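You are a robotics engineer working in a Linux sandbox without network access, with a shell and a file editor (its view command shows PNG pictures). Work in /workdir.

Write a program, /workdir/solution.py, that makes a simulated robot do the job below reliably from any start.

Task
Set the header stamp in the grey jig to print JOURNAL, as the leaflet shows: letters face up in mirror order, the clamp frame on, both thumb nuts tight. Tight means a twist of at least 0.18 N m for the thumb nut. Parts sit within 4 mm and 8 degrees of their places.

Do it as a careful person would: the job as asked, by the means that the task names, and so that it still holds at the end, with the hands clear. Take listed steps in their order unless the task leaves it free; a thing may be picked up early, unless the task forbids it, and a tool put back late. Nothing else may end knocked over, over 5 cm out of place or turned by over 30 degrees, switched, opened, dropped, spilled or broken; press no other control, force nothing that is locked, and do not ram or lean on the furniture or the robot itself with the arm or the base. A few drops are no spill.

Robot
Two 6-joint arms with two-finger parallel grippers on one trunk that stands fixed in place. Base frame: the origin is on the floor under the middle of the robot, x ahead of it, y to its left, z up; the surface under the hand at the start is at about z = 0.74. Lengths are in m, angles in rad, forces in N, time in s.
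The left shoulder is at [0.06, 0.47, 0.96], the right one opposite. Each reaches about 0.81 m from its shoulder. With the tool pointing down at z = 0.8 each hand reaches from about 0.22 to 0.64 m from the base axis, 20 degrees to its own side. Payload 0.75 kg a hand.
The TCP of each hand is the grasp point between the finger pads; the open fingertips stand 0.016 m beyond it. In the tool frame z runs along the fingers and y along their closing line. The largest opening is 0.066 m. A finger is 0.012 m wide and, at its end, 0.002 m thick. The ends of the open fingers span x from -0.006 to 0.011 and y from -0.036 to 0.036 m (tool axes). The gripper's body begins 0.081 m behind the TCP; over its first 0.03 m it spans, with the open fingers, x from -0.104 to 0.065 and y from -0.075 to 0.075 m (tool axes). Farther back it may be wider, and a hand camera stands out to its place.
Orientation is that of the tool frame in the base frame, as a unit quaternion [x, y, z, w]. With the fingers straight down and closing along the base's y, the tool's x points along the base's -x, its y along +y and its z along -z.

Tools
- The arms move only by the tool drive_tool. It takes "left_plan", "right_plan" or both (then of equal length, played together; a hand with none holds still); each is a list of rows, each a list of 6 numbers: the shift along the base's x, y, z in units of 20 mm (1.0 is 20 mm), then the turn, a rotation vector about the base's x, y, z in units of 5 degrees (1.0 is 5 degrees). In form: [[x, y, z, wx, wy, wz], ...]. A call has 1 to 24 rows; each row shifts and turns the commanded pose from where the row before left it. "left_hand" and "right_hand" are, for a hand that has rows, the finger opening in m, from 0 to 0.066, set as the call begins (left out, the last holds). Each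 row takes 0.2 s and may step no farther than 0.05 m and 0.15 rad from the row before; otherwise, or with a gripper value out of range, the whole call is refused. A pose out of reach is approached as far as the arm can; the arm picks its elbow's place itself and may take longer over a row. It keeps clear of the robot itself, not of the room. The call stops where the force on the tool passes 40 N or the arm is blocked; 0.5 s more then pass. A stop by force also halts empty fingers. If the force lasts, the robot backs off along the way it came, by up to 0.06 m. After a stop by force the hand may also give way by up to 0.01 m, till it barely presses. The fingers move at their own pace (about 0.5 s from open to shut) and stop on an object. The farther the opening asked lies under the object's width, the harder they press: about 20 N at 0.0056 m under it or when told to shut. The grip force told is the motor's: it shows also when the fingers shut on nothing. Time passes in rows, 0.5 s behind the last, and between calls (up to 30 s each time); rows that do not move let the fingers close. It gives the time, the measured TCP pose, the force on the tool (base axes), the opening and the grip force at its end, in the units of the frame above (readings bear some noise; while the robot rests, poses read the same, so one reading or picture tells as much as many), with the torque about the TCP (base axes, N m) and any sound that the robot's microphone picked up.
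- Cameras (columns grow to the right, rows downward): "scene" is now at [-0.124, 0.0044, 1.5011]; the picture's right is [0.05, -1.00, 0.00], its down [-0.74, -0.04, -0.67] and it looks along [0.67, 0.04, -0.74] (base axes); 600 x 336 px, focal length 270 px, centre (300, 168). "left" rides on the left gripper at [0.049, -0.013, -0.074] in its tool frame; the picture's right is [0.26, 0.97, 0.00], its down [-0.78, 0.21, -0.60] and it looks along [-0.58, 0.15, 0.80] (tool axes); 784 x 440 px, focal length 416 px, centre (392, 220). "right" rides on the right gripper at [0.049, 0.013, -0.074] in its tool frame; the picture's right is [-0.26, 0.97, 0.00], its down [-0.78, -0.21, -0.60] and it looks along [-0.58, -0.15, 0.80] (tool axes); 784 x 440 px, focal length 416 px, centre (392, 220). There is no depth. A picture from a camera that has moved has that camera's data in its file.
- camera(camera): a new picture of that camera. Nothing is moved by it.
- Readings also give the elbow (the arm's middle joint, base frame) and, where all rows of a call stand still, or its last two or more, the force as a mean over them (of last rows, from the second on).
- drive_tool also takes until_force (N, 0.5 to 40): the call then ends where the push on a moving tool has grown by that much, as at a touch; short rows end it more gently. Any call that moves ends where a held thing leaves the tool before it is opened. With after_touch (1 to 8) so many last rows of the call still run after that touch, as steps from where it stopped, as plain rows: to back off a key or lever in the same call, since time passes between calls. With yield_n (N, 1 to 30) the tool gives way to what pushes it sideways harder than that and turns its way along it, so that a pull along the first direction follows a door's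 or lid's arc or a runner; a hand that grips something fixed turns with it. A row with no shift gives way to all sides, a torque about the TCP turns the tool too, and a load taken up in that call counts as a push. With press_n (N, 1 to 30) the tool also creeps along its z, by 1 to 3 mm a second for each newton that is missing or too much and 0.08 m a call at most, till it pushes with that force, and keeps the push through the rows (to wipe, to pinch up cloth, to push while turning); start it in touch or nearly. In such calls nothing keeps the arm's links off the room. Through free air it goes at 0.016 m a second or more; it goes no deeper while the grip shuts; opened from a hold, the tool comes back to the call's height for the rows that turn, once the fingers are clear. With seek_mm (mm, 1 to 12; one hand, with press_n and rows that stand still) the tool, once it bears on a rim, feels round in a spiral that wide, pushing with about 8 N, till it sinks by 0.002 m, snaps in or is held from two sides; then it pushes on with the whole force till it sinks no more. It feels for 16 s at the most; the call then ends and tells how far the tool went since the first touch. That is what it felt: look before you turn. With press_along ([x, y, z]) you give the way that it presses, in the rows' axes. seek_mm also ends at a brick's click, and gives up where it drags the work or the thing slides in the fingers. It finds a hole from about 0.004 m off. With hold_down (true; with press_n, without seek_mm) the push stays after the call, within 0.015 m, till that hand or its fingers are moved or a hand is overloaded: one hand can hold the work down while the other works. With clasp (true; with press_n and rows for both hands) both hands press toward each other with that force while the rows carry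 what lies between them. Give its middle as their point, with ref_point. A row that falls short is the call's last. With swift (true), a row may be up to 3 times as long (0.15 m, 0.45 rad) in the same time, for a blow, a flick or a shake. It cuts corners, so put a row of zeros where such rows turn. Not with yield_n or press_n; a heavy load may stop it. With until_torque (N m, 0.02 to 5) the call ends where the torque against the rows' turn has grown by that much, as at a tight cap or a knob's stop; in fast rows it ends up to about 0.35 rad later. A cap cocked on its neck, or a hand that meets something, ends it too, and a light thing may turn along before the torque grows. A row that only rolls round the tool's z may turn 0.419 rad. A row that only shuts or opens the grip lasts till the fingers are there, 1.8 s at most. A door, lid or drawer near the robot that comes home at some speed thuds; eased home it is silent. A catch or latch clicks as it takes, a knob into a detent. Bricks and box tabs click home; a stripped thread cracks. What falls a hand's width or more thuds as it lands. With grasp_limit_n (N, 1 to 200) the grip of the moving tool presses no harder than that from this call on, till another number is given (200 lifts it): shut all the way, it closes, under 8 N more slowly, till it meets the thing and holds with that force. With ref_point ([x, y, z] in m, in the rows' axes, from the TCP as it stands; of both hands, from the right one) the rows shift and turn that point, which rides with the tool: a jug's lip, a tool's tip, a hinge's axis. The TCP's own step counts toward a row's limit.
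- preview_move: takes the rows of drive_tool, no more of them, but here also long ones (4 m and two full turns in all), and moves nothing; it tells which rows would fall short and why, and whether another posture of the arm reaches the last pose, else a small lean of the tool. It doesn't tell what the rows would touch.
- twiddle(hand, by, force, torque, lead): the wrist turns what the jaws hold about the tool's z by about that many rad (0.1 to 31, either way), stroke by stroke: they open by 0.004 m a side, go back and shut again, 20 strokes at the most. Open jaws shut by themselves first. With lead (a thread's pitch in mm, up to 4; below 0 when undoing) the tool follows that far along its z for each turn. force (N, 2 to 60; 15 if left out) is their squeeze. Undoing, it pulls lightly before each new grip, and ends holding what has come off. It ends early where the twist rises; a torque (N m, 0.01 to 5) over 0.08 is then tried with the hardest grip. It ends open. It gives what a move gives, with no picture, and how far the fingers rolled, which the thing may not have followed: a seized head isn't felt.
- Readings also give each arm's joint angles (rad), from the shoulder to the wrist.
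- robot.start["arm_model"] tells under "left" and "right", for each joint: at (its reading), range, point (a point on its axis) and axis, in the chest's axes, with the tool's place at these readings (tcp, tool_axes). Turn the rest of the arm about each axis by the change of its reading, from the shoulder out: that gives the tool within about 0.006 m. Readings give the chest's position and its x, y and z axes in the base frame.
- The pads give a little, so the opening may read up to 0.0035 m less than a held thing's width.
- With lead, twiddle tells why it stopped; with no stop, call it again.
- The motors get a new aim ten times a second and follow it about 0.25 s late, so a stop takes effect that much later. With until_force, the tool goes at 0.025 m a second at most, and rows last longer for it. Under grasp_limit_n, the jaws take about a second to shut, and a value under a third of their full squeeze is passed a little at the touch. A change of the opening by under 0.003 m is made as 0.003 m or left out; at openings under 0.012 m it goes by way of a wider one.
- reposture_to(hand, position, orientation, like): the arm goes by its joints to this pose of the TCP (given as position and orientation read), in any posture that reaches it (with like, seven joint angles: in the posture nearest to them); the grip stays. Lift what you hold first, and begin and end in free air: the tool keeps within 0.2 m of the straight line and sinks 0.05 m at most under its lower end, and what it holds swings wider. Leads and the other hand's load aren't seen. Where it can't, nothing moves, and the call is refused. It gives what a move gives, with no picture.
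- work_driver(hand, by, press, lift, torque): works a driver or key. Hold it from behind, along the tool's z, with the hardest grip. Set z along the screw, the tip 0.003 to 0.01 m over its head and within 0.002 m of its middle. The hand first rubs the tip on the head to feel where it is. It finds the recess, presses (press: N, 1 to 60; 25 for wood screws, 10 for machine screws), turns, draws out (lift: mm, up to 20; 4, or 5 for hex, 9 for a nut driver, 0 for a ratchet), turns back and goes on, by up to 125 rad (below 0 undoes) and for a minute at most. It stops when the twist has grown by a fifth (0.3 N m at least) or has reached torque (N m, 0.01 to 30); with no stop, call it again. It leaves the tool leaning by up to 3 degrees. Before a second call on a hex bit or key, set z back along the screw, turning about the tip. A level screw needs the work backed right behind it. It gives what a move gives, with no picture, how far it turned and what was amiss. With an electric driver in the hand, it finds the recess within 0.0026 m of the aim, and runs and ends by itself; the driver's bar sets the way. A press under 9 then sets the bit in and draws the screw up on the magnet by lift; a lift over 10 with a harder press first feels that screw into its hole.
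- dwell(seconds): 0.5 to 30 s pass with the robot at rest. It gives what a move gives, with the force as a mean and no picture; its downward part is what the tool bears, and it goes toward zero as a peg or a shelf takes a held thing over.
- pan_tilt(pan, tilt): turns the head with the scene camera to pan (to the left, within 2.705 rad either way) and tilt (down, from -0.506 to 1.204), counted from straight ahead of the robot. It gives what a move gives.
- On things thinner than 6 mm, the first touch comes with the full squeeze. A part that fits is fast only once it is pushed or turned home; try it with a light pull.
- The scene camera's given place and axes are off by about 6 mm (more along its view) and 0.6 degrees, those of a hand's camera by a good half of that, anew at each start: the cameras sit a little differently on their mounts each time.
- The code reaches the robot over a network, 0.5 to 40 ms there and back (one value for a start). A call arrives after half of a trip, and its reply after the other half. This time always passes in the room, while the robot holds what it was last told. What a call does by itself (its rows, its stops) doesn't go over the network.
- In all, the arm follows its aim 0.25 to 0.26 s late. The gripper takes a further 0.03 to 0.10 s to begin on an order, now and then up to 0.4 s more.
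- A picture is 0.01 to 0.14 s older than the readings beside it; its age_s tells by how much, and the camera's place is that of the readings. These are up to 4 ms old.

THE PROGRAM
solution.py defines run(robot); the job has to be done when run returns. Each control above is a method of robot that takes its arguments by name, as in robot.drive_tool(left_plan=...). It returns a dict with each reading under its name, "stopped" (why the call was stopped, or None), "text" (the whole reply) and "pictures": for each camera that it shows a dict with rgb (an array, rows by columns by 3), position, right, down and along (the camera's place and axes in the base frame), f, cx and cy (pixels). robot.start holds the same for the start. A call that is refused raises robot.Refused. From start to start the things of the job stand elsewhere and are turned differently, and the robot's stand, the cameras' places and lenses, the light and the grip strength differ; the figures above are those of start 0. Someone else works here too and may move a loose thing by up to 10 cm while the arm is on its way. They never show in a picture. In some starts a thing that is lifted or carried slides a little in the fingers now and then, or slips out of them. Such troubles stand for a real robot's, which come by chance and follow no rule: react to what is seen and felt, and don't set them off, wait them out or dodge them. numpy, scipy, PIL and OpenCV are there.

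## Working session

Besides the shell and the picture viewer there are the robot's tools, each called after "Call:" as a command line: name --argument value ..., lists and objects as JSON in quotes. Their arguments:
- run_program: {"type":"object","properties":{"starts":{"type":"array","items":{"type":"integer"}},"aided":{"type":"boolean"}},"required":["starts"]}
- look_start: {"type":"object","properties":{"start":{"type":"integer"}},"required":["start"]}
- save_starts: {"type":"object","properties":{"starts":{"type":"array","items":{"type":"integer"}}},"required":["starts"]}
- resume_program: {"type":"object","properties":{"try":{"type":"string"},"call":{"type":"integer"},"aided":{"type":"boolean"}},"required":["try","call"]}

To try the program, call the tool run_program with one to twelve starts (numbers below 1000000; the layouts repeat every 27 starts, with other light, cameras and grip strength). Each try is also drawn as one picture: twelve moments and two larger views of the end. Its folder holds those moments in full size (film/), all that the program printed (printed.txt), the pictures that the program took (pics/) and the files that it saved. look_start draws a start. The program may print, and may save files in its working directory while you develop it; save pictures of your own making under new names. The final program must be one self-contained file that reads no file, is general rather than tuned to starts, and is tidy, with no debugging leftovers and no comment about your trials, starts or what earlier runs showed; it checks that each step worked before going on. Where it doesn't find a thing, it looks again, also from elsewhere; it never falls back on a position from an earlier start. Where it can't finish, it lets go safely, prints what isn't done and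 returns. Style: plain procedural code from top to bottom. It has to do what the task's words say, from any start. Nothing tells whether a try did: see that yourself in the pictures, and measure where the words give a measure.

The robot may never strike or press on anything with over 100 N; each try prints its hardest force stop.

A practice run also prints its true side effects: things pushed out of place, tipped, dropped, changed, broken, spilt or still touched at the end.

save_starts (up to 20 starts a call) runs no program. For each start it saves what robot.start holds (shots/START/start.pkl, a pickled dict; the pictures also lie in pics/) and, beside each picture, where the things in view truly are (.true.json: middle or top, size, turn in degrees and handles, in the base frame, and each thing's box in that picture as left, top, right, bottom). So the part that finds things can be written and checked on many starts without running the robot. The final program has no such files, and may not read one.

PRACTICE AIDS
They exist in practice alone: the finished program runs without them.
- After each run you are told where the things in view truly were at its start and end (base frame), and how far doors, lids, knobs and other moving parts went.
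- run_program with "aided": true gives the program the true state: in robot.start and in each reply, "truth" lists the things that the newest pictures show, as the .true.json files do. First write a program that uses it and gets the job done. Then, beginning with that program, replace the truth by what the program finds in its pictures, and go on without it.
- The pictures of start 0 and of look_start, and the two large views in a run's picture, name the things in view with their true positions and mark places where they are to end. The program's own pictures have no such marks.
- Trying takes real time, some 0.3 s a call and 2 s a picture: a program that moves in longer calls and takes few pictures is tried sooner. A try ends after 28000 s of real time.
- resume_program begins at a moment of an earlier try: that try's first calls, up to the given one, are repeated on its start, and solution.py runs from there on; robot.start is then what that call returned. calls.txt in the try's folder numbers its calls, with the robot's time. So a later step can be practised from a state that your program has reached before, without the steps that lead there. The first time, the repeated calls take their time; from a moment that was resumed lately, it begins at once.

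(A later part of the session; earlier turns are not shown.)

View /workdir/v/a.png

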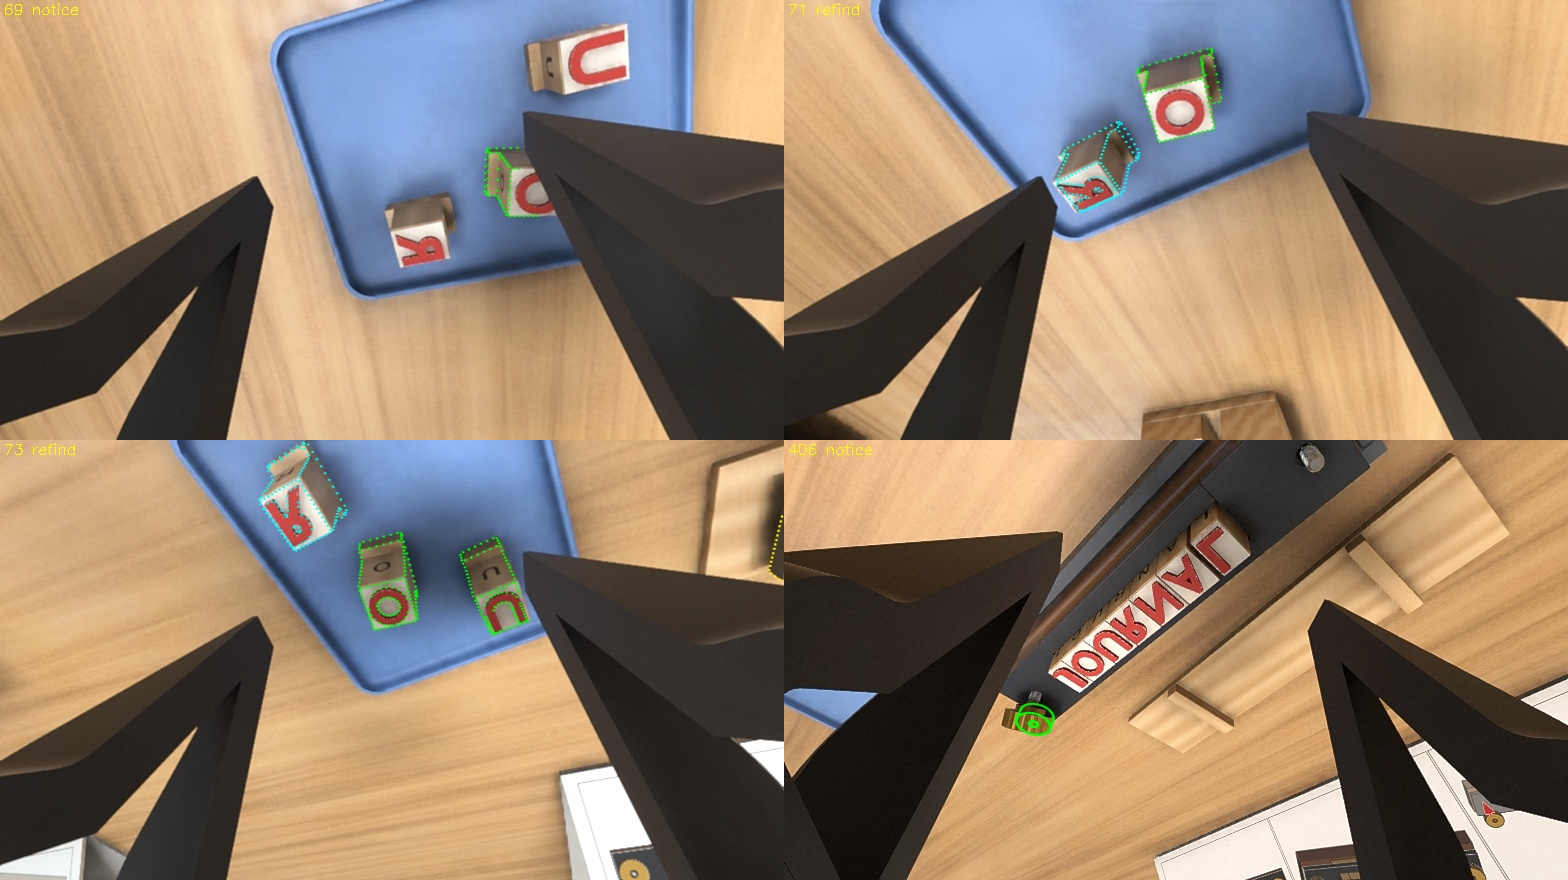

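```bash
cd /workdir && wc -l src/*.py && cat src/a_geom.py src/b_shapes.py
```

```text
   60 src/a_geom.py
   96 src/b_kin.py
  132 src/b_shapes.py
  227 src/c_vision.py
  221 src/d_arms.py
  213 src/e_plan.py
  448 src/f_find.py
  371 src/g_job.py
 1768 total
from itertools import cycle
from types import SimpleNamespace as Bag

import cv2
import numpy as np
from scipy.spatial import cKDTree
from scipy.spatial.transform import Rotation

TABLE = 740.0
X, Y, Z = np.eye(3)


# ---------------------------------------------------------------- poses (4 x 4, in mm)

def pose(p=(0, 0, 0), R=None):
    T = np.eye(4)
    T[:3, 3] = p
    if R is not None:
        T[:3, :3] = R
    return T


def turn(axis, degrees):
    return Rotation.from_rotvec(np.radians(degrees) * np.asarray(axis, float)).as_matrix()


def inv(T):
    return pose(-T[:3, :3].T @ T[:3, 3], T[:3, :3].T)


def carry(T, points):
    return np.asarray(points, float) @ T[:3, :3].T + T[:3, 3]


def moved(T, step):
    """T shifted by step[:3] and turned about its own origin by step[3:], both in outer axes."""
    step = np.r_[step, np.zeros(6 - len(step))]
    return pose(T[:3, 3] + step[:3], Rotation.from_rotvec(step[3:]).as_matrix() @ T[:3, :3])


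def between(A, B):
    """The step that takes pose A to pose B."""
    return np.r_[B[:3, 3] - A[:3, 3], Rotation.from_matrix(B[:3, :3] @ A[:3, :3].T).as_rotvec()]


def norm(v):
    return np.linalg.norm(v, axis=-1)


def yaw_of(T):
    return np.degrees(np.arctan2(T[1, 0] - T[0, 1], T[0, 0] + T[1, 1]))


def lean_of(T):
    return np.degrees(np.arccos(np.clip(T[2, 2], -1, 1)))


def spread(shift, lean, yaw=None):
    """Covariance of a pose step from its deviations in mm and degrees."""
    return np.diag(np.r_[np.ones(3) * shift, np.radians([lean, lean, lean if yaw is None else yaw])] ** 2)


# ---------------------------------------------------------------- the parts' shapes (origin: middle of the underside)

INK = 5
WOOD, RED = (195, 150, 100), (175, 42, 42)
BRASS, GREY = ((165, 125, 40), (115, 70, 18)), ((75, 80, 90), (55, 58, 62))
WALNUT, STEEL = ((105, 72, 58), (70, 45, 32)), ((185, 185, 190), (165, 165, 168))
BLACK, BEECH = ((52, 55, 63), (38, 39, 42)), ((170, 135, 95), (125, 95, 62))
WHITE, SHADE = ((205, 200, 195), (170, 160, 150)), ((45, 25, 12), (45, 25, 12))
SIDES = (-1, 1)
FLOOR, RIM, POCKET_END, STUD_Y, STUD_TOP, FRAME_TOP = 30.0, 38.0, 56.9, 92.1, 58.0, 46.0
THREAD_TOP, NUT_WIDTH = 52.0, 25.5
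WORD = "JOURNAL"
WIDTH = {"J": 12.0, "O": 17.9, "U": 16.4, "R": 15.9, "N": 16.8, "A": 17.5, "L": 13.8}
ROUND = np.c_[np.cos(np.arange(20) * np.pi / 10), np.sin(np.arange(20) * np.pi / 10)]
GLYPHS = {  # anticlockwise outlines, clockwise holes; x is the letter's up
    "J": [[(7.9, 0), (7.9, 4.4), (-3.6, 4.4), (-5.3, 4), (-6.7, 2.8), (-7.6, 0.6), (-7.9, -1.5), (-7.8, -3.6), (-5.5, -4.3),
           (-5.5, -2), (-5.1, -0.7), (-3.9, 0)]],
    "O": [ROUND * (8.05, 7.55), ROUND * (4.8, -4.4)],
    "U": [[(8, 6.8), (-2, 6.8), (-4.3, 6.3), (-6.3, 4.9), (-7.6, 2.7), (-8.1, 0), (-7.6, -2.7), (-6.3, -4.9), (-4.3, -6.3),
           (-2, -6.8), (8, -6.8), (8, -3.5), (-2.2, -3.5), (-3.7, -2.9), (-4.6, -1.5), (-4.85, 0), (-4.6, 1.5), (-3.7, 2.9),
           (-2.2, 3.5), (8, 3.5)]],
    "R": [[(8, -6.55), (8, -2), (7.7, 0), (6.7, 1.8), (5, 2.9), (3, 3.2), (1.1, 2.8), (-0.7, 1.5), (-8, 6.55), (-8, 2.75),
           (-3, -0.6), (-1.7, -2.3), (-1.7, -2.95), (-8, -2.95), (-8, -6.55)],
          [(4.9, -2.95), (1.6, -2.95), (2.1, -0.5), (3.4, -0.1), (4.6, -1.1)]],
    "N": [[(8, 7), (-8, 7), (-8, 4.35), (2.1, -3.9), (-8, -3.9), (-8, -7), (8, -7), (8, -4.35), (-2.1, 3.9), (8, 3.9)]],
    "A": [[(8, 1), (-8, 7.3), (-8, 4.15), (-3.7, 2.45), (-3.7, -2.45), (-8, -4.15), (-8, -7.3), (8, -1)],
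          [(2.5, 0), (-0.5, -1.15), (-0.5, 1.15)]],
    "L": [[(8, -5.55), (8, -1.9), (-4.9, -1.9), (-4.9, 5.5), (-8, 5.5), (-8, -5.55)]],
}


def box(x, y, z, paint):
    ends = np.array([x if np.ndim(x) else (-x, x), y if np.ndim(y) else (-y, y), z], float)
    return ends.min(1), ends.max(1), 0, paint


def post(y, radius, z, paint):
    return np.array([-radius, y - radius, z[0]], float), np.array([radius, y + radius, z[1]], float), radius, paint


def line(a, b, n):
    a, b = np.array(a, float), np.array(b, float)
    return a + (np.arange(n) + 0.5)[:, None] / n * (b - a), np.tile((b - a) / norm(b - a), (n, 1))


def rect(x, y, z, nx, ny):
    return [line((-x, s * y, z), (x, s * y, z), nx) for s in SIDES] + [line((s * x, -y, z), (s * x, y, z), ny) for s in SIDES]


def uprights(x, y, z, n):
    return [line((a * x, b * y, z[0]), (a * x, b * y, z[1]), n) for a in SIDES for b in SIDES]


def ring(y, radius, z, n):
    a = np.arange(n) * 2 * np.pi / n
    return np.c_[radius * np.cos(a), y + radius * np.sin(a), z + 0 * a], np.c_[-np.sin(a), np.cos(a), 0 * a]


def assembled(solids, edges, prints=()):
    """An edge is its points and tangents, and maybe the one side from which it shows."""
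    return Bag(solids=solids, prints=prints, points=np.vstack([e[0] for e in edges]), tangents=np.vstack([e[1] for e in edges]),
               facing=np.vstack([e[2] if len(e) > 2 else 0 * e[1] for e in edges]))


def grown(shape):
    """A shape's solids with a margin round them."""
    return Bag(solids=[(low - 3, high + 3, radius and radius + 3, paint) for low, high, radius, paint in shape.solids], prints=())


def inked(outlines):
    ink = np.zeros((20 * INK, 20 * INK), np.uint8)
    cv2.fillPoly(ink, [np.round(16 * INK * (np.array(o) + 10)).astype(np.int32) for o in outlines], 1, shift=4)
    return ink


def stamp_shape():
    solids = [box(31.55, 115.6, (0, 18), GREY), box(22.3, 106.3, (18, FLOOR), WALNUT), box(12, 138, (0, 3.6), GREY)]
    edges = (rect(19.5, 61.9, RIM, 16, 40) + rect(19.5, 61.9, FLOOR, 12, 30) + uprights(19.5, 61.9, (FLOOR, RIM), 3)
             + rect(14.45, POCKET_END, FLOOR, 12, 30) + rect(14.45, POCKET_END, 36.55, 8, 20) + rect(15.6, 58.05, RIM, 8, 20)
             + rect(31.55, 115.6, 18, 14, 40) + rect(12, 138, 3.6, 7, 0))
    for s in SIDES:
        for x, y, top in ((14.45, POCKET_END, 36.55), (15.6, 58.05, RIM)):
            solids += [box((s * x, s * 19.5), 61.9, (FLOOR, top), BRASS), box(19.5, (s * y, s * 61.9), (FLOOR, top), BRASS)]
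        solids += [post(s * STUD_Y, 11, (FLOOR, RIM), BRASS), post(s * STUD_Y, 3, (RIM, STUD_TOP - 1), STEEL),
                   post(s * 128.4, 4.5, (3.6, 6.5), STEEL)]
        edges += [ring(s * STUD_Y, 11, RIM, 28), ring(s * STUD_Y, 11, FLOOR, 28), ring(s * STUD_Y, 2, STUD_TOP, 10),
                  ring(s * 128.4, 4.5, 6.5, 12)] + [line((a * 12, s * 117, 3.6), (a * 12, s * 137, 3.6), 6) for a in SIDES]
    return assembled(solids, edges)


def frame_shape():
    solids, edges = [], uprights(19.9, 106, (0.2, 7.7), 3)
    for z in (0.2, 7.7):
        edges += rect(19.9, 106, z, 20, 50) + rect(10.95, 57.85, z, 12, 30)
    for s in SIDES:
        solids += [box((s * 10.95, s * 19.9), 106, (0.2, 7.7), BLACK), box(19.9, (s * 57.85, s * 106), (0.2, 7.7), BLACK)]
        edges += [ring(s * STUD_Y, 3.7, 7.7, 24)] + [line((a * 11.5, s * 57.85, 7.7), (a * 19.5, s * 57.85, 7.7), 6) for a in SIDES]
    return assembled(solids, edges)


def letter_shape(letter, glyph=True):
    half = WIDTH[letter] / 2
    solids = [box(14, half, (0, 7.5), BEECH), box(10, half, (7.5, 30.5), BEECH), box(9.75, half - 0.2, (30.5, 31), WHITE)]
    edges = (rect(14, half, 0, 10, 6) + rect(14, half, 7.5, 0, 6) + uprights(14, half, (0, 7.5), 3)
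             + uprights(9.95, half, (7.5, 30.5), 8) + rect(9.75, half - 0.2, 31, 12, 10)
             + [line((a * 10, b * half, 7.5), (a * 14, b * half, 7.5), 2) for a in SIDES for b in SIDES])
    if not glyph:
        return assembled(solids + [box(7, half - 2.5, (31, 33), (RED, RED))], edges + rect(10, half, 7.5, 0, 4))
    for outline in map(np.array, GLYPHS[letter]):
        for a, b in zip(outline, np.roll(outline, -1, 0)):
            for z, side in ((31, 1), (33, -1)):
                points, tangents = line((*a, z), (*b, z), max(1, int(norm(b - a) / 1.3)))
                edges.append((points, tangents, side * np.cross(tangents, Z)))
    ink = inked(GLYPHS[letter])
    return assembled(solids, edges, [(33, ink, RED), (32, ink, (110, 25, 25))])


def nut_shape():
    return assembled([post(0, 12.6, (4, 13), BRASS), post(0, 7.6, (0, 4), BRASS)],
                     [ring(0, 12.6, 13, 72), ring(0, 12.6, 4, 48), ring(0, 3.2, 13, 36), ring(0, 7.6, 0, 48), ring(0, 3.2, 0, 24)],
                     [(z, inked([3.2 * ROUND]), SHADE[0]) for z in (-0.05, 13.05)])


STAMP, FRAME, NUT = stamp_shape(), frame_shape(), nut_shape()
LETTERS = {letter: letter_shape(letter) for letter in WORD}
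BLANKS = {letter: letter_shape(letter, False) for letter in WORD}
FINGER_PARTS = [np.array([[x, y, z] for x, y, z in ((5, 0, 16.5), (-5, 0, 16.5), (5, 2, 16.5), (-5, 2, 16.5), (21, 0, -45),
                                                    (-18, 0, -45), (21, 21, -45), (-18, 21, -45))], float),
                np.array([[x, y, z] for y in (0, 26) for x, z in ((20, -43), (25.5, -48), (28, -55), (27, -62), (-10, -62),
                                                                   (-10, -45))], float)]
```

```bash
cd /workdir && cat src/c_vision.py
```

```text
# ---------------------------------------------------------------- fitting shapes to pictures

def project(view, points):
    c = carry(inv(view.cam), points)
    return view.f * c[..., :2] / np.maximum(c[..., 2:], 1.0) + view.centre


def rays(view, pixels):
    pixels = np.asarray(pixels, float)
    return np.concatenate([(pixels - view.centre) / view.f, np.ones(pixels.shape[:-1] + (1,))], -1) @ view.cam[:3, :3].T


def on_level(view, pixels, z):
    d = rays(view, pixels)
    return view.cam[:3, 3] + d * ((z - view.cam[2, 3]) / np.minimum(d[..., 2], -1e-3))[..., None]


def sample(image, pixels):
    pixels = pixels.astype(np.float32)
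    flat = pixels.reshape(len(pixels), -1, 2)
    out = cv2.remap(image, flat, None, cv2.INTER_LINEAR, borderMode=cv2.BORDER_REPLICATE)
    return out.reshape(pixels.shape[:-1] + image.shape[2:])


def in_view(view, pixels):
    u, v = np.round(pixels).astype(int).reshape(-1, 2).T
    h, w = view.free.shape
    ok = (u >= 2) & (u < w - 2) & (v >= 2) & (v < h - 2)
    ok[ok] = view.free[v[ok], u[ok]]
    return ok.reshape(pixels.shape[:-1])


def cast(shape, T, eye, directions):
    """Where rays from the eye first meet a shape (inf where they miss), and its colour there."""
    o = carry(inv(T), eye)
    d = directions @ T[:3, :3]
    d = np.where(np.abs(d) < 1e-9, 1e-9, d)
    depth, colour = np.full(len(d), np.inf), np.zeros((len(d), 3))
    for low, high, radius, (top, side) in shape.solids:
        a, b = (low - o) / d, (high - o) / d
        near, far = np.minimum(a, b), np.maximum(a, b)
        if radius:
            e = o[:2] - (low + high)[:2] / 2
            aa, bb = (d[:, :2] ** 2).sum(1), d[:, :2] @ e
            square = bb ** 2 - aa * (e @ e - radius ** 2)
            root = np.sqrt(np.abs(square)) * np.sign(square)
            near[:, :2], far[:, :2] = ((-bb - root) / aa)[:, None], ((-bb + root) / aa)[:, None]
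        enter = near.max(1)
        hit = (enter < far.min(1)) & (enter > 0) & (enter < depth)
        depth[hit] = enter[hit]
        colour[hit] = np.where((near[hit, 2] >= enter[hit])[:, None], top, side)
    for z, ink, paint in shape.prints:
        reach = (z - o[2]) / d[:, 2]
        cell = np.round((o[:2] + d[:, :2] * np.clip(reach, -1e4, 1e4)[:, None]) * INK + len(ink) / 2).astype(int)
        hit = (reach > 0) & (reach < depth) & ((cell >= 0) & (cell < len(ink))).all(1)
        hit[hit] = ink[cell[hit, 1], cell[hit, 0]] > 0
        depth[hit], colour[hit] = reach[hit], paint
    return depth, colour


def seen_edges(view, shape, T, others=()):
    """The points on a shape's edges that the view can show, with their tangents, in the shape's axes."""
    eye = view.cam[:3, 3]
    shown = ((carry(inv(T), eye) - shape.points) * shape.facing).sum(1) >= 0
    points, tangents = [shape.points[shown]], [shape.tangents[shown]]
    for low, high, radius, _ in shape.solids:
        if radius:
            middle = (low + high) / 2
            e = (carry(inv(T), eye) - middle)[:2]
            for side in (-1, 1):
                a = np.arctan2(e[1], e[0]) + side * np.arccos(min(1.0, radius / (norm(e) + 1e-9)))
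                z = np.arange(low[2] + 1, high[2] - 0.9, 1.5)
                points.append(np.outer(z, Z) + [middle[0] + radius * np.cos(a), middle[1] + radius * np.sin(a), 0])
                tangents.append(np.tile(Z, (len(z), 1)))
    points, tangents = np.vstack(points), np.vstack(tangents)
    world = carry(T, points)
    ok = in_view(view, project(view, world)) & (carry(inv(view.cam), world)[:, 2] > 25)
    points, tangents, d = points[ok], tangents[ok], world[ok] - eye
    ok = np.ones(len(d), bool)
    for other, place in [(shape, T), *others]:
        ok &= cast(other, place, eye, d)[0] > 1 - 0.6 / norm(d)
    return points[ok], tangents[ok]


def edge_steps(view, T, points, tangents):
    """Pixels and normals of edge points, and how a step of the pose moves each along its normal."""
    world = carry(T, points)
    pixels = project(view, world)
    along = project(view, world + 0.2 * tangents @ T[:3, :3].T) - pixels
    along /= norm(along)[:, None] + 1e-9
    normals = np.c_[-along[:, 1], along[:, 0]]
    c = carry(inv(view.cam), world)
    slope = np.c_[normals, -(normals * c[:, :2]).sum(1) / c[:, 2]] * view.f / c[:, 2:] @ view.cam[:3, :3].T
    return pixels, normals, np.c_[slope, np.cross(world - T[:3, 3], slope)]


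def nearest_edges(view, pixels, normals, reach):
    """For each point the offset to the likeliest picture edge along its normal, and that edge's weight."""
    offsets = np.arange(-np.ceil(reach) - 1, np.ceil(reach) + 1.1, 0.5)
    line = pixels[:, None] + offsets[None, :, None] * normals[:, None]
    across = np.c_[-normals[:, 1], normals[:, 0]][:, None]
    profile = sum(sample(view.tone, line + k * across) for k in (-1.5, 0, 1.5)) / 3
    rise = norm(profile[:, 2:] - profile[:, :-2])
    offsets, inner = offsets[2:-2], rise[:, 1:-1]
    peak = (inner >= rise[:, :-2]) & (inner > rise[:, 2:]) & in_view(view, line[:, 2:-2])
    worth = peak * inner / (inner + 8 * view.grain) * np.exp(-0.5 * (offsets / (0.7 * reach)) ** 2)
    k, n = worth.argmax(1), np.arange(len(pixels))
    a, b, c = rise[n, k], rise[n, k + 1], rise[n, k + 2]
    found = offsets[k] + 0.25 * np.clip((a - c) / np.minimum(a - 2 * b + c, -1e-6), -1, 1)
    return found, np.where(worth[n, k] > 0, b ** 2 / (b ** 2 + (2.5 * view.grain) ** 2), 0)


def fit_edges(view, shape, T, guess, doubt, others=(), reaches=(5, 4, 3, 2.5, 2, 1.5, 1.5)):
    """Refines pose T so that the shape's edges lie on the picture's. guess and doubt are its prior."""
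    prior = np.linalg.inv(doubt)
    fit = Bag(pose=T, score=0.0, count=0, known=np.zeros((6, 6)))
    for n, reach in enumerate(reaches):
        if n % 3 == 0:
            points, tangents = seen_edges(view, shape, fit.pose, others)
            if len(points) < 12:
                return Bag(pose=T, score=0.0, count=0, known=np.zeros((6, 6)))
        pixels, normals, J = edge_steps(view, fit.pose, points, tangents)
        offset, strength = nearest_edges(view, pixels, normals, reach)
        step = np.zeros(6)
        for _ in range(4):
            rest = offset - J @ step
            w = strength / (1 + (rest / (0.4 * reach)) ** 2) ** 2 / (1 + reach ** 2 / 2)
            fit.known = J.T * w @ J
            step = np.linalg.solve(fit.known + prior, J.T @ (w * offset) - prior @ between(guess, fit.pose))
        fit.pose = moved(fit.pose, step)
        fit.score, fit.count = float(np.mean(strength * np.exp(-0.5 * (rest / 0.8) ** 2))), len(points)
    return fit


def painted(view, shape, T, others, ground):
    """Points spread over a shape's picture and a border round it, with the colours expected there."""
    outline = project(view, carry(T, shape.points))
    low, high = outline.min(0), outline.max(0)
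    border = 0.12 * (high - low).min() + 3
    low, high = np.maximum(low - border, 0), np.minimum(high + border, view.free.shape[::-1])
    if (high - low).min() < 6:
        return np.zeros((0, 3)), np.zeros((0, 3))
    pixels = low + np.random.default_rng(0).random((2500, 2)) * (high - low)
    pixels = pixels[in_view(view, pixels)]
    eye, d = view.cam[:3, 3], rays(view, pixels)
    depth, colour = cast(shape, T, eye, d)
    on = np.isfinite(depth)
    if on.sum() < 20:
        return np.zeros((0, 3)), np.zeros((0, 3))
    apart, nearest = cKDTree(pixels[on]).query(pixels)
    depth, colour[~on] = depth[on][nearest], ground if ground is not None else 0
    keep = on | ((apart < border) & (ground is not None))
    behind = np.full(len(d), np.inf)
    for other, place in others:
        reach, paint = cast(other, place, eye, d)
        keep &= ~on | (reach > depth)
        colour[~on & (reach < behind)] = paint[~on & (reach < behind)]
        behind = np.minimum(behind, reach)
    return carry(inv(T), eye + d * depth[:, None])[keep][:450], colour[keep][:450]


def channels(rgb):
    """Lightness, redness and yellowness on a logarithmic scale."""
    mix = np.array([[0.15, 1, 0.3], [0.25, -1, 0.7], [0.05, 0, -1]], np.float32)
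    return np.log(np.asarray(rgb, np.float32) + 14) @ mix


def likeness(view, image, points, colours, poses):
    """How well the picture shows these colours at these points, for each pose (1 at best)."""
    pixels = project(view, np.einsum("hij,nj->hni", poses[:, :3, :3], points) + poses[:, None, :3, 3])
    w = in_view(view, pixels)[..., None].astype(np.float32)
    seen, wanted, n = sample(image, pixels), channels(colours)[None], w.sum(1, keepdims=True) + 1e-3
    seen, wanted = w * (seen - (w * seen).sum(1, keepdims=True) / n), w * (wanted - (w * wanted).sum(1, keepdims=True) / n)
    size = np.sqrt((seen ** 2).sum((1, 2)) * (wanted ** 2).sum((1, 2))) + 1e-3
    return (seen * wanted).sum((1, 2)) / size * np.sqrt(w.mean((1, 2)))


def match_colours(view, shape, guess, doubt, others, ground):
    """Searches round the guess for the pose at which the shape's colours match the picture best."""
    rng = np.random.default_rng(1)
    prior, middle, width = np.linalg.inv(doubt), np.zeros(6), 1.5 * doubt
    for n, (count, blur) in enumerate(((900, 2), (350, 2), (250, 1), (200, 1), (200, 0), (200, 0))):
        if n % 2 == 0:
            points, colours = painted(view, shape, moved(guess, middle), others, ground)
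            if len(points) < 40:
                return guess
        steps = middle + rng.standard_normal((count, 6)) @ np.linalg.cholesky(width).T
        poses = np.tile(guess, (count, 1, 1))
        poses[:, :3, 3] += steps[:, :3]
        poses[:, :3, :3] = Rotation.from_rotvec(steps[:, 3:]).as_matrix() @ guess[:3, :3]
        worth = likeness(view, view.colours[blur], points, colours, poses) - 0.002 * (steps @ prior * steps).sum(1)
        best = steps[np.argsort(-worth)[:20]]
        weights = np.linspace(1, 0.2, 20) ** 2
        middle, width = np.average(best, 0, weights), 1.2 * np.cov(best.T, aweights=weights) + 0.03 * width
    return moved(guess, middle)


def locate(view, shape, guess, doubt, others=(), ground=WOOD, search=True):
    """The pose of a shape in a view, with how well its edges (score) and colours (alike) agree."""
    starts = [guess] + ([match_colours(view, shape, guess, doubt, others, ground)] if search else [])
    fits = [fit_edges(view, shape, T, guess, doubt, others) for T in starts]
    for fit in fits:
        points, colours = painted(view, shape, fit.pose, others, ground)
        fit.alike = float(likeness(view, view.colours[0], points, colours, fit.pose[None])[0]) if len(points) >= 40 else 0.0
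    return max(fits, key=lambda fit: fit.score + fit.alike)


def finger_mask(view, tool, gap):
    """True where the fingers leave the view free."""
    hidden = np.zeros(view.rgb.shape[:2], np.uint8)
    for side in (-1, 1):
        for part in FINGER_PARTS:
            corners = project(view, carry(tool, (part + [0, gap / 2, 0]) * [1, side, 1]))
            cv2.fillConvexPoly(hidden, cv2.convexHull(np.round(np.clip(corners, -4000, 4000)).astype(np.int32)), 1)
    return cv2.dilate(hidden, np.ones((7, 7), np.uint8)) == 0


def new_view(picture, cam):
    rgb = np.asarray(picture["rgb"], np.float32)
    view = Bag(rgb=rgb, cam=cam, f=picture["f"], centre=np.array([picture["cx"], picture["cy"]]) - 0.5)
    view.tone = cv2.GaussianBlur(np.sqrt(rgb + 8), (0, 0), 0.7)
    view.grain = max(0.035, float(np.median(norm(np.diff(view.tone[::3], axis=1)))))
    view.colours = [cv2.GaussianBlur(channels(rgb), (0, 0), blur) for blur in (1.0, 2.0, 4.0)]
    view.free = np.ones(rgb.shape[:2], bool)
    return view
```

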